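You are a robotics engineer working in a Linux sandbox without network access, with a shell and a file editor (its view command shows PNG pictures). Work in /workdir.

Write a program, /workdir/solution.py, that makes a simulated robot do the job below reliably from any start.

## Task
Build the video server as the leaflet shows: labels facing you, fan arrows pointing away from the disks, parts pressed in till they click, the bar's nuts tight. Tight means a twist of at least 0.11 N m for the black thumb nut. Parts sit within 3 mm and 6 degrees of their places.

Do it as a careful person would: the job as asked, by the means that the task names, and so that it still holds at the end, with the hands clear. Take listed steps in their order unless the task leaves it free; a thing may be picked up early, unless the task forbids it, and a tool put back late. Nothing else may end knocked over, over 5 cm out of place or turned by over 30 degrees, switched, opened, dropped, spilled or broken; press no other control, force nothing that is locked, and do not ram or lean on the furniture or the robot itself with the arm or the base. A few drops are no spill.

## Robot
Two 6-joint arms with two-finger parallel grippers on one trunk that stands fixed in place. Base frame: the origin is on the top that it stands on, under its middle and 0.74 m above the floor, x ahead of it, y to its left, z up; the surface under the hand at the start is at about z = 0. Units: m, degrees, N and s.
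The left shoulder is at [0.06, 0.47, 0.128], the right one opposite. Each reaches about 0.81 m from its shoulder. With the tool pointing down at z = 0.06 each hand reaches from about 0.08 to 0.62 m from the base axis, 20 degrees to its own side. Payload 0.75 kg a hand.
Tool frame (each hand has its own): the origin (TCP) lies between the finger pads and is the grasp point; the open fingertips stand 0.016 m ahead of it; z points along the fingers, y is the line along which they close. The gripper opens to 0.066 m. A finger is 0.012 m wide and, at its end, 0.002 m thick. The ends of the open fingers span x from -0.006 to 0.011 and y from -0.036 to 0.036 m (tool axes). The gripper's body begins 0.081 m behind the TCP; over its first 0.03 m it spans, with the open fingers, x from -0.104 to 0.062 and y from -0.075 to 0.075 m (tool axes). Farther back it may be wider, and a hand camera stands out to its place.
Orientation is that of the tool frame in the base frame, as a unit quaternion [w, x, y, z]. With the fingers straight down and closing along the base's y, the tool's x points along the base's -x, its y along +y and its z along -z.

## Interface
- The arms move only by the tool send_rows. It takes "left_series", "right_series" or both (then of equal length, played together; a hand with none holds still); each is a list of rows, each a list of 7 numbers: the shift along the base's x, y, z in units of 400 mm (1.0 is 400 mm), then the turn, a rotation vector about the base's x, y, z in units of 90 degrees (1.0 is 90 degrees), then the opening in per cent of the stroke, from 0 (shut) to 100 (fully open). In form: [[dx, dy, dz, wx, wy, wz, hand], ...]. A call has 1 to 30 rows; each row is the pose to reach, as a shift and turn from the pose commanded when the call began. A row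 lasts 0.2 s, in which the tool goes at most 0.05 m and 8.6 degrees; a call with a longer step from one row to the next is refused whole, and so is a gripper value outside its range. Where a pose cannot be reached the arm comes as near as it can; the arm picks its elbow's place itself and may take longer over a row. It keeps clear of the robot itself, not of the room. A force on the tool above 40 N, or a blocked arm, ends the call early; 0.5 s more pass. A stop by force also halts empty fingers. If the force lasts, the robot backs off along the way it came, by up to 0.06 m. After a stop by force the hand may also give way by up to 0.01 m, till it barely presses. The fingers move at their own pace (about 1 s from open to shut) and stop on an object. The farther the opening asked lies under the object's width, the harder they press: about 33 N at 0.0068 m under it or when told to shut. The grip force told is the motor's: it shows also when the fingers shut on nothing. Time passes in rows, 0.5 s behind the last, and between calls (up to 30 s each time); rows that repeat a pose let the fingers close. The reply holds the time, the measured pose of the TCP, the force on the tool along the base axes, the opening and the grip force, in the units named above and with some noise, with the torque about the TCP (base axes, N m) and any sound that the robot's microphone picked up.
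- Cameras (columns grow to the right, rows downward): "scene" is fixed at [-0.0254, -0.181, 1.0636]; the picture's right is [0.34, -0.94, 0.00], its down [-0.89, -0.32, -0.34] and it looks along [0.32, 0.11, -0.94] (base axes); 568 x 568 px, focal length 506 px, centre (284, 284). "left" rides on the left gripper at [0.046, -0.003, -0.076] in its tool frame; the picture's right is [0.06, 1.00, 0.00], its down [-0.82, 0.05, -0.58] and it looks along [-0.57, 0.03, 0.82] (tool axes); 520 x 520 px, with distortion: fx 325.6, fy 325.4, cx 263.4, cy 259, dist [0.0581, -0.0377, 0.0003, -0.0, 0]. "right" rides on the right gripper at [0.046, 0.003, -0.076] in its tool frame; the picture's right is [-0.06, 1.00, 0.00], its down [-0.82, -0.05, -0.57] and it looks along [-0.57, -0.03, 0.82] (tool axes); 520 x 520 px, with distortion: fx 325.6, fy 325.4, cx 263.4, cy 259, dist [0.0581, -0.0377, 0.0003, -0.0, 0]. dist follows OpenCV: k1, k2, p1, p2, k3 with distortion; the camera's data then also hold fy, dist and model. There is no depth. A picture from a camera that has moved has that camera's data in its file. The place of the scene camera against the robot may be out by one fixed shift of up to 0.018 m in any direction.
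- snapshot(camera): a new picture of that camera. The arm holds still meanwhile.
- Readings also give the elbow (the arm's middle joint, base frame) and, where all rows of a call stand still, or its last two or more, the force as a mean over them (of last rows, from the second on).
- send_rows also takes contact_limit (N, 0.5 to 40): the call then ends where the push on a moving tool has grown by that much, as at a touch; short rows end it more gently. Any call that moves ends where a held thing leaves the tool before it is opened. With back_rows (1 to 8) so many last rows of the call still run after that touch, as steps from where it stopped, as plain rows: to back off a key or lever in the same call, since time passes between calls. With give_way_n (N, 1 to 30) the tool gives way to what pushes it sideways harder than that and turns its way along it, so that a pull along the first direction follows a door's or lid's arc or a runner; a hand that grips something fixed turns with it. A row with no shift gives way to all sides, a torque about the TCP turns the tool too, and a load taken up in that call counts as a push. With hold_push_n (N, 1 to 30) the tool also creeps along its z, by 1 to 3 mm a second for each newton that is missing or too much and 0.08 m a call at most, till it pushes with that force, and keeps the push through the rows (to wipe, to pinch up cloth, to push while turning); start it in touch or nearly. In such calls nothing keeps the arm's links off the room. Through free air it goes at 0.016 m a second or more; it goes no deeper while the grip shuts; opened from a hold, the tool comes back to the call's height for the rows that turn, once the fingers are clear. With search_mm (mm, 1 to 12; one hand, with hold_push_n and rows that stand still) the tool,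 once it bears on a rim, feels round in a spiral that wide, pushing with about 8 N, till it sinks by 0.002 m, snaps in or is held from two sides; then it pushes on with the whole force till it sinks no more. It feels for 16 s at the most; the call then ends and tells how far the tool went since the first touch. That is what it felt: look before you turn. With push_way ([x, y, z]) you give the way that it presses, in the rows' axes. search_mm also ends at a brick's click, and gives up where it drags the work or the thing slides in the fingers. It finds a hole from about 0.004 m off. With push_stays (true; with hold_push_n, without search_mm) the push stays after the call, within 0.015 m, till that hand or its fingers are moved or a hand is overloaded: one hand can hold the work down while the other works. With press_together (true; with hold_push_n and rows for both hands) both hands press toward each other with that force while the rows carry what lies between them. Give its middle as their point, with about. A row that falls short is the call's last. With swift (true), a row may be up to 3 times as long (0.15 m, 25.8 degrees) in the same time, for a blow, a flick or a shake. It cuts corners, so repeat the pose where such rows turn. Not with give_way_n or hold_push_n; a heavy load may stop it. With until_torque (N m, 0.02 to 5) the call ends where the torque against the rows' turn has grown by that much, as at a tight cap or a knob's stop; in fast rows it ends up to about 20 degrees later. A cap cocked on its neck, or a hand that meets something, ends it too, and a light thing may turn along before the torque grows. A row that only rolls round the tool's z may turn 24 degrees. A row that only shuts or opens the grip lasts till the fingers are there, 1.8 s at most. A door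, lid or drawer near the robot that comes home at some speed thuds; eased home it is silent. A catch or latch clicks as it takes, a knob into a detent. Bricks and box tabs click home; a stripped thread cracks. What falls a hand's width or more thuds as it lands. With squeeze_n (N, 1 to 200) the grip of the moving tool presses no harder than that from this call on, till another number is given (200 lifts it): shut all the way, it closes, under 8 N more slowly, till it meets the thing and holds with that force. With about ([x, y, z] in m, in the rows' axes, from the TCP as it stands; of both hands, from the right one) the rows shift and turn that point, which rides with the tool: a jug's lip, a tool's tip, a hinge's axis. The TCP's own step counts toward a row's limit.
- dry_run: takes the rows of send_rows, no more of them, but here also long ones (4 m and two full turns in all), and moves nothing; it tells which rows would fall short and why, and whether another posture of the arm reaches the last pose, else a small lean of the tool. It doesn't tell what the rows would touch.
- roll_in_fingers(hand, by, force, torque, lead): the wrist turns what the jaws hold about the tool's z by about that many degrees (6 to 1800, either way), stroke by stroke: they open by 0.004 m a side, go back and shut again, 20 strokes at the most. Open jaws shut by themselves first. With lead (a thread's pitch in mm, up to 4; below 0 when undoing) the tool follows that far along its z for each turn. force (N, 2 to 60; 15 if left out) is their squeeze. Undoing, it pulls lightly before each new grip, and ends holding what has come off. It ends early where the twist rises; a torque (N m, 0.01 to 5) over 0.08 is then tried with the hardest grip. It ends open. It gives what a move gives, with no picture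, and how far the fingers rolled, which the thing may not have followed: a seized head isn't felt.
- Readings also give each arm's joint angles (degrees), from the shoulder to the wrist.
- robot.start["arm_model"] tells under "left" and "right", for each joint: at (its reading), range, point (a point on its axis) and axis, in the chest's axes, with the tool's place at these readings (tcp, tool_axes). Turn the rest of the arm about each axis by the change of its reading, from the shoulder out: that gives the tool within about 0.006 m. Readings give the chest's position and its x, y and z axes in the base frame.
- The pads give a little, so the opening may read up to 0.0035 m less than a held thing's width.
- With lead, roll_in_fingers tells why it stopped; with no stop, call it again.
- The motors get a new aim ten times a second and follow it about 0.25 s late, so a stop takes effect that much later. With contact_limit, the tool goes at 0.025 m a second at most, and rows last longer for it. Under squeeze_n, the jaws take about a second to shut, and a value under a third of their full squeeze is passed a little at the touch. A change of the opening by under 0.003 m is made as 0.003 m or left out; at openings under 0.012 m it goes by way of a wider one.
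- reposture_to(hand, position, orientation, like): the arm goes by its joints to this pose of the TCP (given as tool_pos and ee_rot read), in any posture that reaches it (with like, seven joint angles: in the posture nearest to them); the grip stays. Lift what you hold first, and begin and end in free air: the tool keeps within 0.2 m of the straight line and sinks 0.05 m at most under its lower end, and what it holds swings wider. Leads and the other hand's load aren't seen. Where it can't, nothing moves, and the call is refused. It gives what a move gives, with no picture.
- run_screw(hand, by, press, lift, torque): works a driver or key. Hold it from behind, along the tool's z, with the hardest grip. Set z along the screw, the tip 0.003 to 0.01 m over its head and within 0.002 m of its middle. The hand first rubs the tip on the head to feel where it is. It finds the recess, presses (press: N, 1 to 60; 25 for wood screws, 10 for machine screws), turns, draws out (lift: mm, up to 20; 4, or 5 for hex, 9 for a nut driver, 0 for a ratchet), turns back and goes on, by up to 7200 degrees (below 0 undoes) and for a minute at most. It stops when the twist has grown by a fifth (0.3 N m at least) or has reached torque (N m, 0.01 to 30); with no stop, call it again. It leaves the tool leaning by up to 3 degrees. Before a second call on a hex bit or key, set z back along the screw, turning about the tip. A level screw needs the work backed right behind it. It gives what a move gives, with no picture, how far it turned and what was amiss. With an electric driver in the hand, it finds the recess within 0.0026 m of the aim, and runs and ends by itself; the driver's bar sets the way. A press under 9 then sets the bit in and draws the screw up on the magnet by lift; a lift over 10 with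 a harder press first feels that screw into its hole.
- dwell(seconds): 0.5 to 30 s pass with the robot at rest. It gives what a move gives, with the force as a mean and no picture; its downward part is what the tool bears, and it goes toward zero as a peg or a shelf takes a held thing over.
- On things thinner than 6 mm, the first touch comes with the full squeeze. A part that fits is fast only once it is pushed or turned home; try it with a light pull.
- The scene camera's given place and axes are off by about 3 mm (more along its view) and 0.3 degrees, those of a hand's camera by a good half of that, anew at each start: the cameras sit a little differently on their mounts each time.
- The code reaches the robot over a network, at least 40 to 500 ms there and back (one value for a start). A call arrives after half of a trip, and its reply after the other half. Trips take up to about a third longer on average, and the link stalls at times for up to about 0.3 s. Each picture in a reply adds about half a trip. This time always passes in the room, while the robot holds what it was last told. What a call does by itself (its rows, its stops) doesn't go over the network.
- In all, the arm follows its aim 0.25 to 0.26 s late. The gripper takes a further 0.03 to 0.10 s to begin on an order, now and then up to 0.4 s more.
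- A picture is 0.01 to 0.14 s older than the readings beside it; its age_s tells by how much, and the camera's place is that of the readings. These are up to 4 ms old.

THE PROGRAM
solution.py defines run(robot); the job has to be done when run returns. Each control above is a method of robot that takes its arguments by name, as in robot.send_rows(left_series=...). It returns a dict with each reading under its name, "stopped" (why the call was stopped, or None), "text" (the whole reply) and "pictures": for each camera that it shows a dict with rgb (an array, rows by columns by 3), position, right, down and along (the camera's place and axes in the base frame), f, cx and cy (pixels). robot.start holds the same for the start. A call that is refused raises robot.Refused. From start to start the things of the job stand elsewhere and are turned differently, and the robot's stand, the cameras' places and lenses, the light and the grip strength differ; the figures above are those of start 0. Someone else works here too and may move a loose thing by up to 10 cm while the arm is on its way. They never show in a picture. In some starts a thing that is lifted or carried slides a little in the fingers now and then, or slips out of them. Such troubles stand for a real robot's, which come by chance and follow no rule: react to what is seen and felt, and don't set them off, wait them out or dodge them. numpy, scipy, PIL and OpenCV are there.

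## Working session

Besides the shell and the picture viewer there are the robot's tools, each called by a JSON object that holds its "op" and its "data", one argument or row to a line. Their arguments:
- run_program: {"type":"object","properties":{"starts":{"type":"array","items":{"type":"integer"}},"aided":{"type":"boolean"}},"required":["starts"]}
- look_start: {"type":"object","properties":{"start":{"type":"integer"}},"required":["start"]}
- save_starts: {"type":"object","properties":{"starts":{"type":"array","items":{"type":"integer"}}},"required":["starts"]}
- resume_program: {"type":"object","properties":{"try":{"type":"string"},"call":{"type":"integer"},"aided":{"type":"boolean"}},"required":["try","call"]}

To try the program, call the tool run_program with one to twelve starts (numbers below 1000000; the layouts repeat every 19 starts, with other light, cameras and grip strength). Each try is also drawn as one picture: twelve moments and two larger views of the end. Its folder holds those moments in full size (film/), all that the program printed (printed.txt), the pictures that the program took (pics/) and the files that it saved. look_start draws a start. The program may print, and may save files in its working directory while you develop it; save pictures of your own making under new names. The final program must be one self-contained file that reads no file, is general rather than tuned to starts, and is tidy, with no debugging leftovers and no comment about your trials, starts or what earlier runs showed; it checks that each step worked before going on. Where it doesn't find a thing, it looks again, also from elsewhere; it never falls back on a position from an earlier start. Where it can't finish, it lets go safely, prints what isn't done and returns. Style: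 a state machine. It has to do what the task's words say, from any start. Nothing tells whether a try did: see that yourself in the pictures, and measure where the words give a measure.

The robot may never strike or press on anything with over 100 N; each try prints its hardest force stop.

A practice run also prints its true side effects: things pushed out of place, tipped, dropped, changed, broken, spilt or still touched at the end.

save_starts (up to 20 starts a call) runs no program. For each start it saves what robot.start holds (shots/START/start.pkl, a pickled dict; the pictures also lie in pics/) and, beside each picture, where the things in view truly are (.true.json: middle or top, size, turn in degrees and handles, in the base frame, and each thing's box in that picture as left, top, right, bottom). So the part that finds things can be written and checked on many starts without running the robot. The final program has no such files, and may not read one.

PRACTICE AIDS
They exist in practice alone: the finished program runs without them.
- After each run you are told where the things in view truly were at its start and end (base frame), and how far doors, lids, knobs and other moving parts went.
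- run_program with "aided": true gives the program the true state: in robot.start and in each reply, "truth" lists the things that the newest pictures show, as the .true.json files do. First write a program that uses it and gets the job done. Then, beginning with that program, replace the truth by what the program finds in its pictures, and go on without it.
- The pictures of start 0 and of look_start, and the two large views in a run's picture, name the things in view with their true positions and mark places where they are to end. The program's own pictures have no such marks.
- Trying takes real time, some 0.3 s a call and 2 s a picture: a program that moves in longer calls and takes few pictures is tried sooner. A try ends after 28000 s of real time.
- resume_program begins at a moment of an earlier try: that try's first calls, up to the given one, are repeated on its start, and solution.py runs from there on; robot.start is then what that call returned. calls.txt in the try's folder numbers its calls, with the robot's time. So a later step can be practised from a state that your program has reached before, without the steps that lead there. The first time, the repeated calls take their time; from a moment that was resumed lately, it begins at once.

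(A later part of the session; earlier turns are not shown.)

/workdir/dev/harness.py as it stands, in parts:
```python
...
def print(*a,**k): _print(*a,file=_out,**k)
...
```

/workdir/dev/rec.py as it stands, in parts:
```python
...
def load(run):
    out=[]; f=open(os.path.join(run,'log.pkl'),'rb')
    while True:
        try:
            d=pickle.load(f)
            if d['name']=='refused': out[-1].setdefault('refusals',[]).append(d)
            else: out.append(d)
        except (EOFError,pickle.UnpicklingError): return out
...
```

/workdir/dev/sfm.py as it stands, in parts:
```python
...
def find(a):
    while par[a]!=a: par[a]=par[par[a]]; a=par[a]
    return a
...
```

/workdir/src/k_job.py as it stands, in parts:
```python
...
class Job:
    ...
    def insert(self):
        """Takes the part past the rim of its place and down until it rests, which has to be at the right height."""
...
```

```bash
cd /workdir; cat src/h_kinds.py; cat src/d_vision.py
```

```text
# ----------------------------------------------------------------------------
# The sorts of part: how they rest, are gripped and go in
# ----------------------------------------------------------------------------

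SAME = (np.eye(4),)
HALF_TURNS = (np.eye(4), rz(180))
BRICK_TURNS = (np.eye(4), rz(180), rx(180), ry(180))
SQUARE_TURNS = tuple(flip @ ry(angle) for flip in HALF_TURNS for angle in range(0, 360, 90))
ROUND_TURNS = tuple(rz(angle) for angle in range(0, 360, 15))
FACES = (Z, -Z, X, -X, Y, -Y)

Hold = collections.namedtuple("Hold", "axis width point outward span aside depth cost", defaults=(Z, 30, 3.0, 6.0, 0))
Hold.__doc__ = """Grips that close along an axis, from within span of the outward direction. The point
lies that far aside of the tool's axis and that deep between the fingers."""
Fitting = collections.namedtuple("Fitting", "entry end force lean")
Fitting.__doc__ = """Heights over the seat at which a part meets the rim and rests unpressed, the force
that clicks it in, and how far the hand may lean meanwhile."""


def upright(up):
    """The least turn that brings this direction of a part to the top."""
    return rx(180) if up[2] < -0.999 else turn(unit(np.cross(up, Z)) * deg(np.arccos(min(up[2], 1))))


class Kind:
    """Turns that are alike leave a part as it is; twins differ only by its marks. Ups are
    its sides that can be on top as it rests."""

    def __init__(self, name, shape, colour, holds, fitting, ups=(Z,), alike=SAME, twins=SAME, racks=(),
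                 weight=0.3, least_share=0.38):
        self.name, self.shape, self.colour, self.fitting = name, shape, colour, fitting
        self.least_share = least_share
        self.ups, self.alike, self.twins = ups, np.array(alike), np.array(twins)
        self.racks, self.weight = racks, weight
        self.skin = skin([solid for solid in shape.solids if solid not in shape.marks], 5)
        self.size = shape.high - shape.low
        self.small = self.size.max() < 30
        self.tops = np.array([same[:3, :3] @ up for same in alike for up in ups or [Z]])
        grips = []
        for hold in holds:
            for axis in (hold.axis, -hold.axis):
                frame = shift(*hold.point)
                frame[:3, :3] = np.c_[np.cross(hold.outward, axis), axis, -hold.outward]
                for angle in np.arange(-hold.span, hold.span + 1, 5 if hold.span < 50 else 7.5):
                    grips.append((frame @ ry(angle) @ shift(-hold.aside, 0, hold.depth - TIP[2]), hold.width, hold.cost))
        self.grips, self.widths, self.grip_costs = map(np.array, zip(*grips))

    def outlines(self):
        """Attitudes at rest that differ in outline."""
        kept, same = [], np.array([a @ b for a in self.alike for b in self.twins])
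        for attitude in (yaw @ upright(up) for up in self.ups for yaw in ROUND_TURNS):
            if not kept or np.abs(np.array(kept)[:, None] - attitude @ same).max((2, 3)).min() > 0.05:
                kept.append(attitude)
        return kept


def disk_kind(name):
    return Kind(name + " disk", DISKS[name], DISK_COLOURS[name], [Hold(X, 15, (0, 0, 30))], Fitting(32.3, 2.1, 32, 25),
                (), twins=HALF_TURNS, racks=[shift(*rack, 46.3) for rack in DISK_RACKS], weight=2.0)


HEAT_SINK = Kind("heat sink", SINK, (95, 92, 88), [Hold(X, 40, (0, 0, 6))], Fitting(4.4, 0, 0, 20),
                 alike=HALF_TURNS, weight=0.8, least_share=0.55)
PUSH_PIN = Kind("push pin", PIN, WHITE,
                [Hold(Y, 13, (0, 0, 5.5), Z, 180, 3.8, 2.6), Hold(Y, 13, (0, 0, 2.5), X, 10, 3.8, 2.6, cost=1),
                 Hold(Z, 21, (0, 0, 0), X, 15, 3.8, 4), Hold(Z, 12, (5.6, 0, 4.5), X, 0, 3.8, 2.6, cost=8)],
                Fitting(9, 4, 18, 55), (X, -Z), ROUND_TURNS,
                racks=[shift(*stand, STAND_TOP + 1.5) for stand in PIN_STANDS], weight=0, least_share=0.72)
MEMORY_MODULE = Kind("memory module", MEMORY, LEAF, [Hold(X, 4, (0, 0, 5))], Fitting(17.1, 5.8, 18, 20),
                     (), twins=HALF_TURNS, racks=[shift(*rack, 23) for rack in MEMORY_RACKS], weight=0.1)
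POWER_CARD = Kind("camera power card", CARD, PURPLE, [Hold(X, 1.6, (0, 0, 12))], Fitting(17.1, 6.2, 20, 20),
                  (), twins=HALF_TURNS, racks=[shift(*CARD_RACK, 34)])
POWER_MODULE = Kind("power module", POWER, ORANGE,
                    [Hold(X, 26, 10 * side * Z, side * Z, 90) for side in (1, -1)]
                    + [Hold(Z, 46, 4 * face + 8 * end, unit(face + end), 60) for face in (X, -X) for end in (Y, -Y)],
                    Fitting(10.1, 5.6, 18, 50), FACES, twins=BRICK_TURNS, weight=1.2, least_share=0.6)
CASE_FAN = Kind("case fan", FAN, BLACK,
                [Hold(Y, 25, 18 * side, side, 45) for side in FACES[:4]]
                + [Hold(np.cross(Y, side), 60, 4 * face + 12 * side, unit(face + side), 52.5, cost=0.5)
                   for face in (Y, -Y) for side in FACES[:4]],
                Fitting(15.1, 0.9, 22, 50), FACES, twins=SQUARE_TURNS, weight=0.5, least_share=0.55)
CLAMP_BAR = Kind("disk clamp bar", BAR, (170, 170, 160), [Hold(Y, 18, (0, 0, 4), span=20)], Fitting(14.1, 0, 0, 20),
                 alike=BRICK_TURNS, racks=[shift(*BAR_RACK, 20)])
THUMB_NUT = Kind("thumb nut", NUT, BLACK, [Hold(Y, 19.5, (0, 0, 4.5), span=45, aside=0.5)], Fitting(8.4, 4.6, 0, 1),
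                 (Z, X), [flip @ yaw for flip in (np.eye(4), rx(180)) for yaw in ROUND_TURNS],
                 weight=0, least_share=0.72)

# The leaflet's steps: each part and its seat in the chassis.
STEPS = [(HEAT_SINK, shift(CPU_X, PCB_Y, 34.7)),
         *((PUSH_PIN, shift(CPU_X, PCB_Y + side * PIN_SPAN, 29.8)) for side in (-1, 1)),
         *((MEMORY_MODULE, shift(x, PCB_Y, PCB + 15)) for x in MEMORY_XS),
         (POWER_CARD, shift(CARD_X, PCB_Y, PCB + 26)),
         (POWER_MODULE, shift(POWER_X, PCB_Y, PCB + 23)),
         *((CASE_FAN, shift(x, FAN_Y, FLOOR + 30)) for x in FAN_XS[::-1]),
         *((disk_kind(name), shift(x, DISK_Y, PCB + 38)) for name, x in zip(DISK_COLOURS, DISK_XS)),
         (CLAMP_BAR, shift(0, DISK_Y, POST_TOP + 3)),
         *((THUMB_NUT, shift(side * STUD_X, DISK_Y, 105.3)) for side in (-1, 1))]


class Part(Body):
    """A part that has been found. Its carrier is the tray if it is in a rack, and the
    chassis if it is in its seat. The evidence speaks for each of its twin poses. The mishaps
    are the arms, and the poses of their hands, with which it has given trouble."""

    def __init__(self, kind, pose, carrier=None):
        super().__init__(kind.shape, pose)
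        self.kind, self.carrier, self.in_hand, self.built = kind, carrier, None, False
        self.share, self.evidence, self.mishaps = 0.0, np.zeros(len(kind.twins)), []

    @property
    def failures(self):
        return len(self.mishaps)

    def likely_poses(self):
        return self.pose @ self.kind.twins[self.evidence > self.evidence.max() - 8]


# ----------------------------------------------------------------------------
# What is known to be on the table
# ----------------------------------------------------------------------------

class World:
    """The kit, its surroundings and the parts found so far, in the kit's frame."""

    def __init__(self):
        self.chassis, self.tray, self.table = (Body(shape, np.eye(4)) for shape in (CHASSIS, TRAY, TABLE_TOP))
        self.kit = [self.chassis, self.tray]
        self.leaflet, self.walls = Body(LEAFLET, LEAFLET_PLACE), Body(WALLS, WALLS_PLACE)
        self.stand = Body(STAND, shift(-310, 5, 0))
        self.unsurveyed, self.clutter = [Body(UNSURVEYED, np.eye(4))], None
        self.parts, self.reliefs = [], {}

    def fixtures(self):
        return [self.chassis, self.tray, self.table, self.leaflet, self.walls, self.stand]

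    def bodies(self):
        return self.fixtures() + self.parts

    def loose(self, kind):
        return [part for part in self.parts if part.kind is kind and not part.built]

    def move(self, carrier, pose):
        motion = pose @ inv(carrier.pose)
        for body in [carrier, *(part for part in self.parts if part.carrier is carrier)]:
            body.pose = motion @ body.pose

    def relief(self, *without, cloths=True):
        loose = [body for body in self.parts + self.unsurveyed if body not in without]
        return self.kept_relief(loose, self.kept_relief(self.fixtures(), self.clutter if cloths else None))

    def kept_relief(self, bodies, ground=None):
        key = ground, *((body.shape, body.pose.tobytes()) for body in bodies)
        self.reliefs[key] = self.reliefs.pop(key, None) or Relief(bodies, ground)
        if len(self.reliefs) > 5:
            del self.reliefs[next(iter(self.reliefs))]
        return self.reliefs[key]

    def beyond_tray(self, points):
        x, y, _ = np.moveaxis(apply(inv(self.tray.pose), points), -1, 0)
        return np.max([BOARD_X[0] - x, x - BOARD_X[1], BOARD_Y[0] - y, y - BOARD_Y[1]], 0)

    def floor(self, points):
        """The height of the table or the tray under some points."""
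        return BOARD_TOP * (self.beyond_tray(points) < 0)

    def settled(self, kind, pose, view):
        """The pose in which a part rests near this one: flat, or leaning on the tray's edge. A small
        part is put on the tray or beside it, so that it keeps its place in the view."""
        up = kind.tops[(kind.tops @ pose[2, :3]).argmax()]
        flat = placed(upright(pose[:3, :3] @ up) @ pose, pose[:3, 3] * [1, 1, 0])
        points = apply(flat, kind.skin)
        lowest = points[:, 2].min()
        if kind.small:
            eye, way = view.pose[:3, 3], pose[:3, 3] - view.pose[:3, 3]
            places = eye + np.outer(np.array([BOARD_TOP, 0]) - lowest - eye[2], way / way[2])
            misfits = np.maximum(self.beyond_tray(places) * [1, -1] + [0, 6.5], 0)
            return placed(flat, places[(misfits + 0.1 * norm(places - pose[:3, 3], axis=1)).argmin()])
        sole = points[points[:, 2] < lowest + 0.1]
        floor = self.floor(sole)
        if np.ptp(floor) == 0:
            return shift(z=floor[0] - lowest) @ flat
        slopes = np.stack(np.meshgrid(*[np.linspace(-0.36, 0.36, 37)] * 2), -1).reshape(-1, 2)
        heights = (floor - slopes @ (sole[:, :2] - flat[:2, 3]).T).max(1)
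        best = (heights + 0.1 * norm(slopes, axis=1)).argmin()
        tilt = inv(upright(unit(np.r_[-slopes[best], 1])))
        return placed(tilt @ flat, flat[:3, 3] + Z * (heights[best] - lowest / tilt[2, 2]))


# ----------------------------------------------------------------------------
# Pictures, and fitting shapes to their edges
# ----------------------------------------------------------------------------

class View:
    """A picture with its lens, the camera's pose and what is known to be in it: the
    scenery, and the riders, whose poses are given in the camera's frame."""

    def __init__(self, picture, pose, scenery=(), riders=()):
        self.rgb, self.pose, self.scenery, self.riders = picture["rgb"], pose, scenery, riders
        self.focal = np.array([picture["f"], picture.get("fy", picture["f"])], float)
        self.centre = np.array([picture["cx"], picture["cy"]], float)
        self.lens = np.array(picture.get("dist", np.zeros(5)), float)
        self.size = np.array(self.rgb.shape[1::-1])

    def scene(self, bodies=()):
        return [*bodies, *(body for body in self.scenery if body not in bodies),
                *(Body(rider.shape, self.pose @ rider.pose) for rider in self.riders)]

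    def bend(self, xy):
        x, y = xy[..., 0], xy[..., 1]
        k1, k2, p1, p2, k3 = self.lens
        r = np.minimum(x * x + y * y, 1.8)
        radial = 1 + r * (k1 + r * (k2 + r * k3))
        return np.stack([x * radial + 2 * p1 * x * y + p2 * (r + 2 * x * x),
                         y * radial + 2 * p2 * x * y + p1 * (r + 2 * y * y)], -1)

    def pixels(self, xy):
        return self.bend(xy) * self.focal + self.centre

    def slopes(self, pixels):
        bent = (np.asarray(pixels, float) - self.centre) / self.focal
        xy = bent
        for _ in range(4):
            xy = xy + bent - self.bend(xy)
        return xy

    def project(self, points):
        local = apply(inv(self.pose), points)
        return self.pixels(local[..., :2] / np.maximum(local[..., 2:], 1.0))

    def inside(self, pixels, margin=0):
        return np.all((pixels >= margin) & (pixels <= self.size - 1 - margin), -1)

    def rays(self, pixels):
        xy = self.slopes(pixels)
        return np.concatenate([xy, np.ones_like(xy[..., :1])], -1) @ self.pose[:3, :3].T

    def on_level(self, pixels, height):
        rays, eye = self.rays(pixels), self.pose[:3, 3]
        return eye + rays * (height - eye[2]) / np.minimum(rays[..., 2:], -1e-3)

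    def colours(self, pixels, blur):
        """The blurred picture's colours at an array of pixels."""
        flat = pixels.reshape(len(pixels), -1, 2).astype(np.float32)
        low = np.clip([flat[..., k].min() - 3 * blur for k in (0, 1)], 0, self.size - 2).astype(int)
        high = np.clip([flat[..., k].max() + 3 * blur + 2 for k in (0, 1)], 2, self.size).astype(int)
        image = cv2.GaussianBlur(self.rgb[low[1]:high[1], low[0]:high[0]].astype(np.float32), (0, 0), blur)
        values = cv2.remap(image, flat - low.astype(np.float32), None, cv2.INTER_LINEAR, borderMode=cv2.BORDER_REPLICATE)
        return values.reshape(pixels.shape[:-1] + (3,))

    def cast(self, scene, xy):
        """For rays of these slopes: the depth, the body hit and its colour."""
        xy = xy.astype(np.float32)
        order = np.argsort(xy[:, 0])
        x, y = xy[order].T
        rays = np.stack([x, y, np.ones_like(x)])
        depth = np.full(len(x), np.inf, np.float32)
        hit = np.full(len(x), -1)
        colour = np.full((len(x), 3), np.nan, np.float32)
        for index, body in enumerate(scene):
            shape, local = body.shape, inv(self.pose) @ body.pose
            corners = apply(local, shape.corners)
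            flat = corners[:, :2] / np.maximum(corners[:, 2:], 1e-3)
            low, high = np.minimum.reduceat(flat, shape.starts), np.maximum.reduceat(flat, shape.starts)
            ahead = np.maximum.reduceat(corners[:, 2], shape.starts) > 0
            first, last = np.searchsorted(x, low[:, 0]), np.searchsorted(x, high[:, 0])
            for k in np.flatnonzero(ahead & (last > first)):
                band = y[first[k]:last[k]]
                ids = first[k] + np.flatnonzero((band > low[k, 1]) & (band < high[k, 1]))
                if not len(ids):
                    continue
                solid = shape.solids[k]
                normals = solid.planes[:, :3] @ local[:3, :3].T
                offsets = solid.planes[:, 3] + normals @ local[:3, 3]
                front = offsets < 0
                if not front.any():
                    continue
                nearness = (normals / offsets[:, None]).astype(np.float32) @ rays[:, ids]
                enter, leave = nearness[front].min(0), nearness[~front].max(0, initial=1e-9)
                got = enter > np.maximum(leave, 1 / depth[ids])
                face = nearness[front][:, got].argmin(0)
                shade = 0.7 + 0.3 * solid.planes[front, :3] @ body.pose[2, :3]
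                ids = ids[got]
                depth[ids], hit[ids] = 1 / enter[got], index
                colour[ids] = shade[face, None] * solid.colour
        back = np.argsort(order)
        return depth[back], hit[back], colour[back]

    def sees(self, scene, points, slack=1.0):
        local = apply(inv(self.pose), points)
        xy = local[:, :2] / np.maximum(local[:, 2:], 1.0)
        return ((local[:, 2] > 1) & self.inside(self.pixels(xy), 3)
                & (self.cast(scene, xy)[0] > local[:, 2] - slack))


class Edges:
    """How well a picture shows the edges of some bodies, as they are shifted sideways.

    Across each edge the expected run of colours is compared with the picture. The bodies
    are taken to move together, by a step about the pivot."""

    HALF = 7
    VIVID = (2 * np.eye(3) - 1 / 3).astype(np.float32)

    def __init__(self, view, scene, bodies, pivot, reach=5.0, grain=1.0, most=700, marks_only=False):
        self.count, self.weight, self.likeness, self.jacobian = 0, np.zeros(0), np.zeros((0, 1)), np.zeros((0, 6))
        self.pitch = pitch = 0.5 * grain
        eye, to_camera = view.pose[:3, 3], inv(view.pose)
        points, tangents = [], []
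        for body in bodies:
            shape = body.shape
            ways = unit(apply(inv(body.pose), eye) - shape.points)
            facing = np.einsum("nkj,nj->nk", shape.sides, ways) > 0
            shown = np.where(shape.smooth, facing[:, 0] != facing[:, 1], facing.any(1))
            shown &= np.where(shape.outward.any(1), (shape.outward * ways).sum(1) > 0.33, not marks_only)
            points.append(apply(body.pose, shape.points[shown]))
            tangents.append(shape.tangents[shown] @ body.pose[:3, :3].T)
        points, tangents = np.vstack(points), np.vstack(tangents)
        ids = np.flatnonzero(view.inside(view.project(points), 3 + 3 * grain))
        ids = ids[np.random.default_rng(0).permutation(len(ids))[:4 * most]]
        ids = ids[view.sees(scene, points[ids], 0.4)][:int(1.6 * most)]
        if not len(ids):
            return
        local, along = apply(to_camera, points[ids]), tangents[ids] @ view.pose[:3, :3]
        xy = local[:, :2] / local[:, 2:]
        way = along[:, :2] - xy * along[:, 2:]
        way, length = unit(way), np.minimum(norm(way, axis=1), 1)
        across = way[:, ::-1] * [-1, 1]
        pixel = 1 / view.focal[0]

        # The expected profiles, blurred like the picture.
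        spots = (np.arange(-self.HALF - 3, self.HALF + 3) + 0.5) * pitch
        colours = view.cast(scene, (xy[:, None] + across[:, None] * spots[:, None] * pixel).reshape(-1, 2))[2]
        jumps = np.diff(colours.reshape(len(ids), -1, 3), axis=1) @ self.VIVID
        own = norm(jumps[:, self.HALF + 2], axis=1)
        keep = np.flatnonzero((own > 9) & np.isfinite(jumps).all((1, 2)))[:most]
        if not len(keep):
            return
        lag = np.arange(-self.HALF - 2, self.HALF + 3)
        kernel = np.exp(-0.5 * ((lag[2:-2, None] - lag) / 2.2) ** 2)
        window = np.exp(-0.5 * (lag[2:-2] / 4.5) ** 2)
        expected = np.einsum("ij,njc->nic", kernel / kernel[self.HALF].sum(), jumps[keep])
        ids, local, xy, way, across = ids[keep], local[keep], xy[keep], way[keep], across[keep]

        # The profiles in the picture, and their likeness to the expected ones at each shift.
        span = int(np.ceil(reach / pitch))
        spots = (np.arange(-self.HALF - span - 1, self.HALF + span + 1) + 0.5) * pitch * pixel
        lines = xy[:, None] + across[:, None] * spots[:, None]
        lines = view.pixels(lines)[:, None] + (way[:, None] * np.c_[[-1.2, 0, 1.2]] * grain)[:, :, None]
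        seen = view.colours(lines, 0.65 * grain).mean(1) @ self.VIVID
        seen = np.lib.stride_tricks.sliding_window_view(np.diff(seen, axis=1), 2 * self.HALF + 1, axis=1)
        strength = np.sqrt(np.einsum("nic,i->n", expected ** 2, window))
        energy = np.einsum("nsci,nsci,i->ns", seen, seen, window.astype(np.float32))
        overlap = np.einsum("nsci,nic->ns", seen, (expected * window[:, None]).astype(np.float32))
        floor = 2.5 ** 2 + (0.12 * strength) ** 2
        self.likeness = overlap / strength[:, None] / np.sqrt(energy + floor[:, None])
        self.shifts = np.arange(-span, span + 1) * pitch
        self.weight = np.minimum(own[keep] / 45, 1.0) * length[keep]
        self.count, self.points = len(ids), points[ids]
        pull = np.c_[across, -(across * xy).sum(1)] / local[:, 2:] / pixel @ view.pose[:3, :3].T
        self.jacobian = np.c_[pull, rad(np.cross(self.points - pivot, pull))]

    def likeness_at(self, steps):
        """Each edge's likeness after each of these steps."""
        index = np.rint((self.jacobian @ steps.T - self.shifts[0]) / self.pitch).astype(int)
        values = np.take_along_axis(self.likeness, np.clip(index, 0, len(self.shifts) - 1), 1)
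        return np.where((index >= 0) & (index < len(self.shifts)), values, 0)

    def merit(self, steps):
        return self.weight @ np.maximum(self.likeness_at(steps), 0) ** 2

    def offsets(self, step, sigma):
        """Where each edge is found near its place after the step, and how surely."""
        now = self.jacobian @ step
        odds = np.exp(12 * (self.likeness - 0.55) - 0.5 * ((self.shifts - now[:, None]) / sigma) ** 2)
        total = odds.sum(1) + 1e-12
        found = odds @ self.shifts / total
        return found, self.weight * total / (total + 3) / (1 + ((found - now) / sigma) ** 2)


class Fit:
    """The step that lays edges on a picture, its information, the bias that the prior gave
    it and the share of edges found."""

    def __init__(self, edge_sets, prior, start=None, search=0):
        edge_sets = [e for e in edge_sets if e.count]
        self.step, self.bias, self.information = np.zeros(6), np.zeros(6), np.zeros((6, 6))
        self.share, self.count = 0.0, sum(e.weight.sum() for e in edge_sets)
        if not edge_sets:
            return
        centre = np.zeros(6) if start is None else start
        stiffness, step = inv(prior), np.zeros(6)
        if search:
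            step = self.best_guess(edge_sets, prior, search)
        for sigma in (4, 3, 2.5, 2, 2, 2):
            information, pull = np.zeros((6, 6)), np.zeros(6)
            for e in edge_sets:
                found, weight = e.offsets(step, sigma * e.pitch)
                weight = weight / (1.6 * e.pitch) ** 2 / np.sqrt(1 + e.count / 60)
                information += e.jacobian.T * weight @ e.jacobian
                pull += e.jacobian.T * weight @ found
            step = np.linalg.solve(information + stiffness, pull + stiffness @ centre)
        self.step, self.information = step, information
        self.bias = step - np.linalg.solve(information + 0.02 * stiffness, pull + 0.02 * stiffness @ centre)
        self.share = sum(e.weight @ np.clip(e.likeness_at(step[None])[:, 0] * 2.5 - 0.75, 0, 1)
                         for e in edge_sets) / self.count

    @staticmethod
    def best_guess(edge_sets, prior, tries):
        rng, root = np.random.default_rng(1), np.linalg.cholesky(prior)
        steps = np.vstack([np.zeros(6), rng.normal(size=(tries, 6)) @ root.T])
        for scale in (0.4, 0.2, 0.1, 0):
            merit = sum(e.merit(steps) for e in edge_sets)
            merit *= 1 - 0.01 * (np.linalg.solve(root, steps.T) ** 2).sum(0)
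            best = steps[np.argsort(-merit)[:8]]
            steps = np.vstack([best, np.repeat(best, tries // 16, 0)
                               + scale * rng.normal(size=(8 * (tries // 16), 6)) @ root.T])
        return best[0]


def align(views, bodies, pivot, prior, move_views=False, finest=1.0):
    """Lays the bodies on their edges in the views, from coarse to fine. Moves either the
    bodies together or the views. Returns the last fit, with the whole step."""
    points = np.vstack([apply(body.pose, body.shape.points[::3]) for body in bodies])
    steps = np.linalg.cholesky(prior).T[:, None]
    blur = size = 0.0
    for view in views:
        shown = points[view.inside(view.project(points))]
        if len(shown):
            moved = shown + steps[..., :3] + np.cross(rad(steps[..., 3:]), shown - pivot)
            blur = max(blur, np.median(norm(view.project(moved) - view.project(shown), axis=(0, 2))))
            size = max(size, np.ptp(view.project(shown), axis=0).max())
    grains = [grain for grain, least in ((5, 10), (3, 4.5), (1.8, 1.8))
              if blur > least and finest < grain < size / 14] + [finest]
    total = np.zeros(6)
    for stage, grain in enumerate(grains):
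        reach = 4.5 * grain if stage else np.clip(2.4 * blur, 4 * grain, 45)
        edge_sets = [Edges(view, view.scene(bodies), bodies, pivot, reach, grain, 700 if grain < 2 else 350)
                     for view in views]
        fit = Fit(edge_sets, prior, -total, search=500 if stage == 0 and blur > 1.8 else 0)
        motion = nudged(shift(*pivot), fit.step) @ shift(*-pivot)
        for thing in views if move_views else bodies:
            thing.pose = (inv(motion) if move_views else motion) @ thing.pose
        total, pivot = total + fit.step, apply(inv(motion) if move_views else motion, pivot)
    fit.step = total
    return fit


class Slides:
    """Searches a view for the ways in which a held part may have slid and swivelled between the pads."""

    def __init__(self, view, part, pad):
        self.view, self.part, self.pad = view, part, pad

    def edges(self, reach):
        """The part's edges, and how much each moves with a slide, from 0 to 1."""
        edges = Edges(self.view, self.view.scene([self.part]), [self.part], self.pad[:3, 3], reach)
        return edges, np.hypot(*(unit(edges.jacobian[:, :3]) @ self.pad[:3, [0, 2]]).T)

    def score(self):
        """The share of the edges found, among those that tell of a slide."""
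        edges, moving = self.edges(0.5)
        weight = edges.weight * np.minimum(moving / 0.15, 1) ** 4
        return weight @ np.clip(edges.likeness.max(1) * 2.5 - 0.75, 0, 1) / (weight.sum() + 1)

    @staticmethod
    def motions(slides):
        motions = np.tile(np.eye(4), (len(slides), 1, 1))
        motions[:, :3, :3], motions[:, [0, 2], 3] = spin(1, slides[:, 2]), slides[:, :2]
        return motions

    def likely_poses(self, swivel):
        """The best few poses. The edges that cross the hand are followed far, first with some slack."""
        edges, moving = self.edges(60)
        ids = np.flatnonzero(moving > 0.88)[:100]
        if not len(ids):
            return []
        points = np.c_[apply(inv(self.pad), edges.points[ids]), np.ones(len(ids))].T.astype(np.float32)
        across = unit((edges.jacobian[ids, :3] @ self.view.pose[:3, :3])[:, :2]).T.astype(np.float32)
        likeness = np.pad(np.maximum(edges.likeness[ids, 1:-1], 0) ** 2, ((0, 0), (1, 1)))

        def places(slides):
            x, y, z = np.moveaxis((inv(self.view.pose) @ self.pad @ self.motions(slides)).astype(np.float32)[:, :3] @ points, 1, 0)
            return (x * across[0] + y * across[1]) / z * np.float32(self.view.focal[0] / edges.pitch)

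        rng, scatter, sag = np.random.default_rng(1), np.array([5, 5, swivel]), -4 * np.r_[self.pad[2, [0, 2]], 0]
        slides, origin = sag + scatter * rng.normal(size=(12000, 3)), places(np.zeros((1, 3))) - len(edges.shifts) / 2
        for slack, scale in ((11, 0.15), (5, 0.06), (3, 0.025), (1, 0)):
            index = np.clip((places(slides) - origin).astype(int), 0, len(edges.shifts) - 1)
            merit = cv2.dilate(likeness, np.ones((1, slack)))[np.arange(len(ids)), index] @ edges.weight[ids]
            slides, best = slides[np.argsort(merit * (0.03 * norm((slides - sag) / scatter, axis=1) ** 2 - 1))], []
            while len(best) < 20 and len(slides):
                best.append(slides[0])
                slides = slides[norm((slides - slides[0]) / [5, 5, 12], axis=1) > 0.3]
            slides = np.vstack([best, np.repeat(best, 100, 0) + scale * scatter * rng.normal(size=(100 * len(best), 3))])
        return self.pad @ self.motions(np.array(best[:3])) @ inv(self.pad) @ self.part.pose
```

```bash
cd /workdir; cat /tmp/brief.sh; for s in 68 70 72 73 74 75; do echo == $s; awk '$1 ~ /^[0-9]+$/ {n=$1} /Trouble|not found/ {print n,$0}' runs/020_start$s/out.txt | cut -c1-150 | head -24; done
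```

```text
#!/bin/bash
# brief.sh run from to
awk -v a=$2 -v b=$3 '$1 ~ /^[0-9]+$/ {n=$1} n>=a && n<=b' /workdir/runs/$1/out.txt | grep -v "^      [a-z]* [a-z].* share .* ev \|Not done\|release  \|check  \| is in\|! None | snap\|^      ? " | sed 's/cpu  0\../ /; s/  */ /g; s/clicked/c/; s/ ev \[0.\]//; s/stopped in row//; s/; the comm.*|\(.*|\)/\1/' | cut -c1-${4:-125}
== 68
535 Trouble in insert: the power module does not go in
550 Trouble in insert: the power module does not go in
661 Trouble in plan: the power module keeps needing a new plan
1031 Trouble in insert: the thumb nut does not go in
1048 Trouble in insert: the thumb nut does not go in
1052 Trouble in carry: the arm was stopped: stopped in row 7 (left hand): the force on the tool passed its limit at 40 N (the readings are from after 
1056 Trouble in carry: the arm was stopped: stopped in row 7 (left hand): the force on the tool passed its limit at 40 N (the readings are from after 
1060 Trouble in carry: the arm was stopped: stopped in row 5 (left hand): the held thing left the tool; the commanded pose is now the measured one
1144 Trouble in plan: no grip takes the thumb nut to its seat
1147 Trouble in examine: the arm was stopped: fell short
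1150 Trouble in examine: the arm was stopped: fell short
1153 Trouble in examine: the arm was stopped: fell short
1156 Trouble in examine: the arm was stopped: fell short
== 70
248 Trouble in insert: the memory module sticks
263 Trouble in insert: the memory module sticks
283 Trouble in insert: the memory module sticks
296 Trouble in insert: the memory module sticks
312 Trouble in insert: the memory module sticks
570 Trouble in insert: the camera power card does not go in
581 Trouble in insert: the camera power card sticks
917 Trouble in insert: the case fan does not go in
1131 Trouble in insert: the case fan does not go in
1134 Trouble in carry: there is no clear way
== 72
== 73
== 74
492 Trouble in insert: the camera power card does not go in
725 Trouble in insert: the camera power card does not go in
979 Trouble in insert: the camera power card does not go in
1166 Trouble in insert: the camera power card does not go in
1373 Trouble in insert: the camera power card does not go in
1447 Trouble in insert: the camera power card sticks
1452 Trouble in carry: the camera power card is not in the hand
1526 Trouble in search: the arm was stopped: fell short
1664 The camera power card was not found.
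== 75
63 Trouble in grasp: it found no way there; nothing moved
135 Trouble in grasp: it found no way there; nothing moved
294 Trouble in plan: the push pin keeps needing a new plan
335 Trouble in check: the push pin has not clicked
347 Trouble in grasp: the fingers shut to 21 mm on the push pin
```

```bash
cd /workdir; /tmp/brief.sh 020_start75 50 140 190 | head -70; cat src/e_kinematics.py | head -70
```

```text
 54 79.1 r insert height -0.7 miss [-0. -0. 0. 0.1 0. -0.1] c False F [0.1, 1.2, 7.8]
 59 83.4 r plan push pin right w21 ->spot [-180. -80. 7.] cost 21.7 tilt 25/5 q [[-7, -9, 150, 27, 55, -144], [80, 13, 116, 8, 47, 123]]
 61 87.6 r approach push pin [ -65.4 -395.9 7.1] up [ 0.87 -0.49 0.02] share 0.80
 63 90.0 r grasp width 29.0 miss [-1.5 0.1 25.2 0.5 1.4 0.8]
Trouble in grasp: it found no way there; nothing moved
 65 92.2 r recover 
 65 92.2 r plan push pin right w21 ->spot [ 160. -440. 7.] cost 20.0 tilt 0/0 q [[4, 19, 106, 3, 53, 20], [0, 17, 110, 3, 52, 2]]
 67 97.4 r approach push pin [ 175.1 -410.5 6.4] up [ 1. -0. 0.] share 1.00
 77 106.3 r grasp width 19.9 miss [ 0.3 0.1 -0.4 -0. 0.1 -0.2]
 79 108.9 r carry share 0.70 in hand [ 0.1 0.5 -0.3 0.1 -0.1 0.2]
 81 110.7 r set_down height -0.7 miss [-0.1 0.7 -0. 0. 0. -0.4] c False F [1.5, -0.4, 8.4]
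 84 114.1 r plan push pin right w13 ->rack [ 135. -340. 19.] cost 14.0 tilt 45/45 q [[22, 28, 105, -39, 73, 136], [11, 44, 72, 12, 107, 12]]
 86 118.4 r approach push pin [ 161.9 -439.8 6.6] up [-1. -0. -0.01] share 0.86
 93 125.5 r grasp width 11.5 miss [-0.6 -0.2 0.7 -0.1 -0. -0.2]
 95 131.5 r carry share 0.85 in hand [ 0.1 0. 1. 0. -1. 0. ]
 down 107 off [0. 0.] from [ 0.1 -0.5 0.1] to [7.5 5.3 3. ] lag [-0.6 -0.3 0. ] xy [-0.5 -0.1] ok
 down 108 off [0. 0.] from [-0.5 -0.1 0. ] to [-1.5] lag [1.1] xy [0. 0.] ok
 108 142.2 r insert height -0.4 miss [ 0. 0. -0. -0. 0.1 -0. ] c False F [1.8, 0.2, 5.6]
 111 145.9 r plan push pin right w13 ->seat [ -64. -126. 30.] cost 1.6 tilt 0/0 q [[16, 13, 111, 3, 54, 2], [64, 10, 113, 3, 55, -25]]
 113 148.6 r approach push pin [ 135.2 -340.5 19.1] up [-0. 0. 1.] share 0.98
 118 153.8 r grasp width 11.5 miss [-0.1 -0.4 -0.8 -0.1 0.2 -0.1]
 120 158.9 r carry share 0.80 in hand [-1. 0.1 -0.8 0.4 -0.8 -0. ]
 down 122 off [0. 0.] from [-0.4 0.2 0.2] to [2] lag [2.9] xy [-0. 1.] ok
 122 161.0 r insert height 4.9 miss [-0. 1. 0. 0.1 -0.1 0.1] c False F [0.1, -0.7, 8.6]
 123 163.2 r press height -0.1 miss [-0.2 1. -0. -0.3 -0.1 0.4] c True F [2.5, 5.4, 9.4]
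 130 171.1 r examine push pin [ -65.8 -395.8 5.3] up [ 0.87 -0.5 0.02] share 0.99
 130 171.1 r plan push pin right w21 ->spot [-240. -120. 7.] cost 19.5 tilt 5/10 q [[11, -19, 155, 10, 43, 66], [93, 4, 130, 1, 35, 5]]
 132 176.6 r approach push pin [ -65.2 -395.5 6.2] up [ 0.97 -0.26 0. ] share 1.00
 135 179.8 r grasp width 25.9 miss [-0.7 -0.1 25.2 0.2 -0.3 -0.4]
Trouble in grasp: it found no way there; nothing moved
 137 182.2 r recover 
 139 183.8 r examine push pin [ -65.4 -395.4 6.1] up [ 0.97 -0.26 0.01] share 1.00
 139 183.8 r plan push pin right w13 ->spot [-240. -120. 7.] cost 22.6 tilt 15/0 q [[1, -14, 152, 21, 49, -41], [93, 8, 122, 3, 48, -100]]
# ----------------------------------------------------------------------------
# An arm's kinematics, and its calibration against the kit
# ----------------------------------------------------------------------------

def spin(axis, angles):
    """Rotation matrices about a main axis, for any array of angles."""
    c, s = np.cos(rad(angles)), np.sin(rad(angles))
    i, j = (axis + 1) % 3, (axis + 2) % 3
    matrices = np.zeros(np.shape(angles) + (3, 3))
    matrices[..., axis, axis] = 1
    matrices[..., i, i], matrices[..., j, j], matrices[..., j, i], matrices[..., i, j] = c, c, s, -s
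    return matrices


class Chain:
    """The six joints of one arm, in the robot's base frame. All methods take arrays."""

    UPPER, FORE, HAND, CRANK = 305.85, 300.0, 199.7, 11.227
    LOW, HIGH = np.array([-175, -104, 2, -175, 10, -175.0]), np.array([175, 70, 178, 175, 126, 175.0])
    TO_TOOL = ry(90)[:3, :3]

    def __init__(self, side):
        self.sign = 1 if side == "right" else -1
        self.shoulder = np.array([60.0, -470.0 * self.sign, 128.0])

    def links(self, q):
        """The tool's pose, and a point and the direction of each joint's axis."""
        q, sign = np.moveaxis(q, -1, 0), self.sign
        waist = spin(2, sign * q[0])
        upper, fore = waist @ spin(1, q[1] + self.CRANK - 90), waist @ spin(1, q[1] + q[2] - 90)
        rolled = fore @ spin(0, sign * q[3])
        hand = rolled @ spin(1, q[4]) @ spin(0, sign * q[5])
        elbow = self.shoulder + self.UPPER * upper[..., 0]
        wrist = elbow + self.FORE * fore[..., 0]
        pose = np.zeros(q.shape[1:] + (4, 4))
        pose[..., :3, :3], pose[..., :3, 3], pose[..., 3, 3] = hand @ self.TO_TOOL, wrist + self.HAND * hand[..., 0], 1
        shoulder = np.broadcast_to(self.shoulder, elbow.shape)
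        points = np.stack([shoulder, shoulder, elbow, wrist, wrist, wrist], -2)
        axes = np.stack([sign * waist[..., 2], waist[..., 1], waist[..., 1],
                         sign * fore[..., 0], rolled[..., 1], sign * hand[..., 0]], -2)
        return pose, points, axes

    def tool(self, q):
        return self.links(q)[0]

    def jacobian(self, q, point):
        """The step of a frame at this point of the hand for a degree of each joint."""
        _, points, axes = self.links(q)
        return np.c_[rad(np.cross(axes, point - points)), axes].T

    def joints(self, pose):
        """Joint angles for a tool pose; not a number where it is out of reach."""
        wrist = pose[..., :3, 3] - self.HAND * pose[..., :3, 2] - self.shoulder
        heading = deg(np.arctan2(wrist[..., 1], wrist[..., 0]))
        cosine = ((wrist ** 2).sum(-1) - self.UPPER ** 2 - self.FORE ** 2) / (2 * self.UPPER * self.FORE)
        bend = np.arccos(np.where(np.abs(cosine) <= 1, cosine, np.nan))
        rise = np.arctan2(wrist[..., 2], np.hypot(wrist[..., 0], wrist[..., 1]))
        rise = rise + np.arctan2(self.FORE * np.sin(bend), self.UPPER + self.FORE * np.cos(bend))
        lean, bend = 90 - deg(rise) - self.CRANK, deg(bend) + self.CRANK
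        fore = spin(2, heading) @ spin(1, lean + bend - 90)
        m = np.swapaxes(fore, -1, -2) @ pose[..., :3, :3] @ self.TO_TOOL.T
        roll, twist = deg(np.arctan2(m[..., 1, 0], -m[..., 2, 0])), deg(np.arctan2(m[..., 0, 1], m[..., 0, 2]))
        return np.stack([self.sign * heading, lean, bend, self.sign * roll,
                         deg(np.arccos(np.clip(m[..., 0, 0], -1, 1))), self.sign * twist], -1)


class Calibration:
    """Where an arm truly is: its base in the kit's frame, the offsets of its joints and
    the place of its camera, fitted to all sightings of the kit."""
```

```bash
cd /workdir; /tmp/brief.sh 020_start75 139 360 170 | grep -v "^ down" | head -90; sed -n 58,66p runs/020_start75/calls.txt | cut -c1-300
```

```text
 139 183.8 r examine push pin [ -65.4 -395.4 6.1] up [ 0.97 -0.26 0.01] share 1.00
 139 183.8 r plan push pin right w13 ->spot [-240. -120. 7.] cost 22.6 tilt 15/0 q [[1, -14, 152, 21, 49, -41], [93, 8, 122, 3, 48, -100]]
 141 188.2 r approach push pin [ -65.4 -395. 5. ] up [ 0.97 -0.25 0.03] share 0.95
 150 196.7 r grasp width 11.5 miss [ 1.9 -2.6 0.8 -0.3 -0.5 -0.5]
 153 204.8 r carry share 0.54 in hand [ -2.2 -0.2 9. 0.4 -12.4 -1. ]
 153 204.8 r plan push pin right w12 ->spot [-240. -120. 7.] cost 14.5 tilt 1/12 q [[93, 7, 122, 4, 49, -101], [101, 8, 123, -14, 49, -81]]
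 155 208.0 r carry share 0.70 in hand [-0.2 -0.3 0.5 0.4 0.5 -0.3]
 156 209.1 r set_down height -3.1 miss [-2. -0.3 0. 0.1 0.2 0.4] c False F [-0.9, 2.0, 4.8]
 161 214.2 r examine push pin [-234.7 -117.4 6.4] up [1. 0. 0.] share 0.99
 161 214.2 r plan push pin right w13 ->seat [-64. -54. 30.] cost 6.6 tilt 52/38 q [[121, 22, 123, -52, 67, 144], [79, 41, 72, -20, 96, -36]]
 165 224.7 r approach push pin [-233.4 -117.7 6.4] up [ 1. 0. -0.] share 0.86
 175 233.7 r grasp width 11.5 miss [-0.3 0.7 1.7 0.2 -0.4 0.4]
 178 242.6 r carry share 0.75 in hand [-0.2 -0.1 4.4 0.3 2. 0.1]
 178 242.6 r plan push pin right w12 ->spot [-240. -120. 7.] cost 16.2 tilt 37/54 q [[79, 39, 70, -20, 98, -37], [124, 23, 122, -51, 70, 146]]
 181 251.8 r carry share 0.63 in hand [-1. -0. -0.6 0. -0.8 0. ]
 183 253.6 r set_down height 0.2 miss [-0.1 0.7 -0. -0. -0.1 -0. ] c False F [-3.3, -0.2, 9.3]
 188 259.4 r examine push pin [-243.1 -120.4 5.8] up [ 1. 0. -0.] share 0.94
 188 259.4 r plan push pin right w13 ->seat [-64. -54. 30.] cost 8.7 tilt 45/45 q [[120, 19, 123, -47, 63, 139], [80, 45, 66, -24, 103, -36]]
 190 262.1 r approach push pin [-243.6 -120.2 6.5] up [ 1. -0. -0.] share 0.86
 198 269.7 r grasp width 11.5 miss [-0.5 0.9 1.7 0.1 -0.2 0.5]
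 201 278.6 r carry share 0.84 in hand [-1.9 -0.1 4.3 -0. -3.3 -0.3]
 201 278.6 r plan push pin right w12 ->spot [-240. 240. 7.] cost 16.7 tilt 44/42 q [[81, 44, 65, -24, 105, -38], [87, 49, 62, 25, 29, -32]]
 203 284.3 r carry share 0.63 in hand [-0.3 0. -0.1 -0. 2.3 -0. ]
 205 286.2 r set_down height 0.1 miss [ 0.2 1.6 -0.1 0.4 0.2 -0.2] c False F [0.9, 4.8, 7.0]
 211 298.5 l examine push pin [-238.5 237.5 6.4] up [1. 0. 0.] share 0.97
 211 298.5 l plan push pin right w13 ->seat [-64. -54. 30.] cost 8.5 tilt 45/45 q [[87, 49, 65, 32, 24, -39], [80, 45, 66, -24, 103, -36]]
 214 307.3 r approach push pin [-238.6 238.9 6.2] up [1. 0. 0.01] share 0.79
 226 318.0 r grasp width 11.5 miss [-0.1 1. 2. 0.4 0.2 -0.3]
 228 324.3 r carry share 0.89 in hand [ 1.1 -0.1 1. 0. -1.5 -0.1]
 228 324.3 r plan push pin right w12 ->spot [-240. 240. 7.] cost 16.9 tilt 45/43 q [[81, 44, 66, -25, 105, -37], [87, 50, 62, 28, 27, -34]]
 230 330.0 r carry share 0.58 in hand [-0.3 0. -0.1 -0. 1.4 0. ]
 232 331.9 r set_down height 0.4 miss [-1.8 0.8 0. -0.1 -0. -0.2] c False F [0.5, 4.2, 7.4]
 238 343.9 l examine push pin [-242.1 238.3 6.5] up [1. 0. 0.] share 0.97
 238 343.9 l plan push pin right w13 ->seat [-64. -54. 30.] cost 10.0 tilt 45/45 q [[87, 49, 64, 32, 24, -39], [80, 45, 66, -24, 103, -36]]
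 241 352.6 r approach push pin [-242.2 239.7 6.1] up [ 1. -0. 0.01] share 0.80
 254 364.2 r grasp width 11.5 miss [1.2 1.2 1.9 0.4 0.2 0. ]
 256 370.5 r carry share 0.84 in hand [ 0.7 -0. 0.5 0.2 -1.4 0.2]
 256 370.5 r plan push pin right w12 ->spot [-240. 240. 7.] cost 16.9 tilt 45/44 q [[81, 44, 65, -24, 105, -37], [87, 50, 62, 28, 27, -35]]
 258 376.1 r carry share 0.63 in hand [-0.3 -0. -0.1 0.1 2.1 0.1]
 260 378.0 r set_down height 1.1 miss [-2. 0.7 -0. 0.1 0.1 0.2] c False F [1.4, 6.4, 6.4]
 266 390.6 l examine push pin [-243.1 239.4 6.5] up [1. 0. 0.] share 1.00
 266 390.6 l plan push pin right w13 ->seat [-64. -54. 30.] cost 8.5 tilt 45/45 q [[87, 49, 64, 32, 25, -39], [80, 45, 66, -24, 103, -36]]
 269 399.2 r approach push pin [-243.2 241.2 6.1] up [ 1. -0. 0.01] share 0.80
 282 410.7 r grasp width 11.5 miss [-0. 1.2 2.1 0.3 0.2 -0.4]
 284 416.9 r carry share 0.92 in hand [ 0.7 -0. 0.3 0.1 -2.1 0.1]
 284 416.9 r plan push pin right w12 ->spot [-240. 240. 7.] cost 16.9 tilt 45/43 q [[81, 44, 65, -25, 105, -37], [87, 50, 61, 27, 28, -34]]
 286 422.7 r carry share 0.63 in hand [-0.3 0. -0.1 -0. 2. -0. ]
 288 424.6 r set_down height 1.0 miss [-2.4 1.2 -0. 0.2 0.1 0.1] c False F [0.5, 4.5, 7.2]
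 294 436.9 l examine push pin [-242. 238.1 6.4] up [1. 0. 0.] share 1.00
 294 436.9 l plan push pin right w12 ->spot [-240. 240. 7.] cost 16.9 tilt 45/43 q [[81, 44, 65, -25, 105, -37], [87, 50, 61, 27, 28, -34]]
Trouble in plan: the push pin keeps needing a new plan
 296 439.4 l recover 
 298 440.6 l examine push pin [-242. 238.1 6.4] up [1. 0. 0.] share 0.99
 298 440.6 l plan push pin right w13 ->seat [-64. -54. 30.] cost 8.5 tilt 45/45 q [[87, 49, 64, 33, 25, -40], [80, 45, 66, -24, 103, -36]]
 301 449.3 r approach push pin [-241.7 239.9 6.1] up [ 1. -0. 0.01] share 0.79
 314 460.7 r grasp width 11.5 miss [0.1 0.4 1.9 0.2 0.2 0. ]
 316 467.0 r carry share 0.93 in hand [ 0.5 -0.2 1.1 0. -1.9 -0.1]
 328 476.9 r insert height 4.5 miss [ 0.4 -0.3 -0. -0. -0. -0.1] c False F [0.8, 3.6, 7.8]
 330 480.7 r press height -1.3 miss [ 0.4 -0.3 -0.1 -0.1 -0.4 0.3] c False F [-1.9, 3.5, 26.9]
Trouble in check: the push pin has not c
 337 487.7 r recover 
 339 489.5 r examine push pin [-64.6 -54.3 27.5] up [-0.02 0.01 1. ] share 0.99
 339 489.5 r plan push pin right w13 ->seat [-64. -54. 30.] cost 0.8 tilt 17/15 q [[69, 32, 80, 1, 83, -5], [68, 31, 81, 1, 81, -5]]
 341 492.4 r approach push pin [-65. -53.2 27.4] up [0.06 0. 1. ] share 0.75
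 347 498.9 r grasp width 21.3 miss [-0. -0.5 -1.9 -0.3 0.1 0.1]
Trouble in grasp: the fingers shut to 21 mm on the push pin
 349 501.4 r recover 
 351 503.2 r examine push pin [-64.6 -53.7 29.1] up [ 0.05 -0.02 1. ] share 1.00
 351 503.2 r plan push pin right w13 ->seat [-64. -54. 30.] cost 1.0 tilt 10/8 q [[69, 26, 89, -1, 73, 147], [69, 24, 91, 0, 70, 161]]
 353 508.8 r approach push pin [-65.1 -53.3 31.6] up [-0. -0.02 1. ] share 0.76
 358 514.0 r grasp width 11.5 miss [ 0.9 -0.5 -1.6 0. 0.1 0.3]
 359 516.2 r press height 0.0 miss [ 0.9 1.1 -0. -0.1 1.3 15.7] c True F [-0.7, -0.9, 18.5]
58 83.4 s send_rows
59 83.5 s snapshot
60 87.6 s send_rows
61 87.7 s snapshot
62 89.0 s send_rows
63 90.0 s reposture_to
64 91.0 s send_rows
65 92.2 s send_rows
66 97.4 s send_rows
```

```bash
cd /workdir; cat > /tmp/shorts.py <<'E'
import pickle,sys,numpy as np,glob
sys.path.insert(0,'dev')
for r in sys.argv[1:]:
    log=pickle.load(open(f'runs/{r}/log.pkl','rb'))
    L=log if isinstance(log,list) else log
    for n,e in enumerate(L):
        try:
            rep=e[-1] if isinstance(e,(list,tuple)) else e
            t=rep['text'] if isinstance(rep,dict) else str(rep)
        except Exception as ex: continue
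        if 'short' in t and n>0:
            i=t.find('short'); 
            side='left' if 'left_series' in str(e[1].keys() if isinstance(e[1],dict) else '') else 'right'
            print(r,n,side,t[max(0,i-120):i+200].replace('\n',' | '), rep.get(side+'_joint angles'))
E
python /tmp/shorts.py 020_start68 020_start74 | cut -c1-520 | head -20; sed -n 1,60p dev/t_job.py | head -80
```

```text
exec(open('/workdir/dev/harness.py').read()); exec(open('/workdir/dev/devjob.py').read())
_T=[0.]
_read=Arm.read
def _read2(self,reply):
    _read(self,reply); _T[0]=reply.get('time_s',0)
    if reply.get('stopped') or reply.get('heard') or 'short' in reply.get('text',''): print('      !',str(reply.get('stopped'))[:90],'|',reply.get('heard'),'|',[l[:120] for l in extra(reply) if 'short' in l])
    for l in extra(reply):
        if 'felt' in l or 'sank' in l or 'search' in l: print('      ?',l[:160])
Arm.read=_read2
instrument(Job,lambda j:_T[0])
_rv=Finder.revisit
def _rv2(self,view,part):
    _rv(self,view,part); cv2.imwrite('o%04d_see.jpg'%JOB[0].robot.n,overlay(view,view.scene([part]),[part]+self.world.kit,label='%d %s'%(JOB[0].robot.n,part.kind.name)),[1,85])
Finder.revisit=_rv2
_fl=Arm.find_load
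def _fl2(self,view,*a):
    r=_fl(self,view,*a); part=self.load; cv2.imwrite('o%04d_load.jpg'%JOB[0].robot.n,overlay(view,view.scene([part]),[part]+self.world.kit,label='%d %s'%(JOB[0].robot.n,part.kind.name)),[1,85]); return r
Arm.find_load=_fl2
JOB=[]
@guarded
def run(robot):
    job=Job(robot); JOB.append(job)
    if 'UPTO' in globals(): job.steps=job.steps[:UPTO]
    t0=time.process_time()
    try: job.run()
    finally:
        msg='left %d setbacks %d cpu %.0f rss %.0f'%(len(job.steps),job.setbacks,time.process_time()-t0,rss()); print('END',msg); _print(msg)
```

```bash
cd /workdir; cat dev/harness.py | head -70; /tmp/brief.sh 020_start68 1140 1160 260 | head -24; /tmp/brief.sh 020_start74 1515 1530 260 | head
```

```text
import sys,time,pickle,traceback; sys.path.insert(0,'/workdir/dev')
exec(open('/workdir/dev/lib.py').read())
from rec import Rec
_out=open('out.txt','w',buffering=1); _print=print
def print(*a,**k): _print(*a,file=_out,**k)
def extra(r): return [l for l in r['text'].split('\n') if not l.startswith(('left_','right_','chest','time_s','left joints','right joints'))]
_n=[0]
def shot(view,name,bodies=None,**k):
    _n[0]+=1; cv2.imwrite('o%03d_%s.jpg'%(_n[0],name),overlay(view,view.scene(bodies or []),bodies or view.scenery,label=name,**k),[1,90])
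def guarded(f):
    def run(robot):
        try: f(Rec(robot))
        except Exception: print(traceback.format_exc()); _print('EXC',traceback.format_exc()[-300:])
    return run
def truth(start=None):
    """true parts in the kit frame: list of (name, centre, yaw, tilt)"""
    import json,glob
    if start is None: start=int(os.getcwd().split('start')[-1]) if 'start' in os.getcwd() else 1
    T=[]
    for f in glob.glob(f'/workdir/shots/{start%19}/pics/*.true.json'):
        for t in json.load(open(f))['things']:
            c=np.array(t['centre'])*1e3
            if not any(n==t['name'] and norm(c-d)<3 for n,d,*_ in T): T.append((t['name'],c,t.get('yaw'),t.get('tilt')))
    o=[c for n,c,*_ in T if n=='disk clamp bar'][0]-[10,205,20]; o[2]=0
    return [(n,c-o,y,t) for n,c,y,t in T]
1140 1739.6 r search missing {'thumb nut': 1} at [ -38. -312.]
1142 1742.9 r search missing {'thumb nut': 1} at [109.53 -21.26]
1144 1747.0 r search missing {} at [-232. -312.]
1144 1747.0 r plan 
Trouble in plan: no grip takes the thumb nut to its seat
1146 1749.7 r recover 
 ! None | None | ["right hand out of reach, approached as far as the arm can: row 3 (row 3: the arm would meet the robot's body; short by 0"]
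1147 1750.9 r examine thumb nut [-262.4 -351.9 9.9] up [1. 0. 0.] share 0.78
Trouble in examine: the arm was stopped: fell short
1149 1752.9 r recover 
 ! None | None | ["right hand out of reach, approached as far as the arm can: row 2 (row 2: the arm would meet the robot's body; short by 0"]
1150 1754.0 r examine thumb nut [-262.4 -351.9 9.9] up [1. 0. 0.] share 0.78
Trouble in examine: the arm was stopped: fell short
1152 1756.0 r recover 
 ! None | None | ["right hand out of reach, approached as far as the arm can: row 2 (row 2: the arm would meet the robot's body; short by 0"]
1153 1757.0 r examine thumb nut [-262.4 -351.9 9.9] up [1. 0. 0.] share 0.78
Trouble in examine: the arm was stopped: fell short
1155 1759.0 r recover 
 ! None | None | ["right hand out of reach, approached as far as the arm can: row 2 (row 2: the arm would meet the robot's body; short by 0"]
1156 1760.0 r examine thumb nut [-262.4 -351.9 9.9] up [1. 0. 0.] share 0.78
Trouble in examine: the arm was stopped: fell short
1160 1765.7 r finish 
1160 1765.7 r give_up 
END left 1 setbacks 10 cpu 204 rss 371
1517 1396.2 r search missing {'camera power card': 1} at [ -30. -340.]
1519 1398.5 r search missing {'camera power card': 1} at [ 14. -192.]
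1522 1404.0 l search missing {'camera power card': 1} at [128. 460.]
1524 1407.7 l search missing {'camera power card': 1} at [ 42. 294.]
 ! None | None | ["right hand out of reach, approached as far as the arm can: row 8 (row 8: the arm would meet the robot's body; short by 0"]
1526 1413.4 r search missing {'camera power card': 1} at [-262. -346.]
Trouble in search: the arm was stopped: fell short
1528 1415.3 r recover 
```

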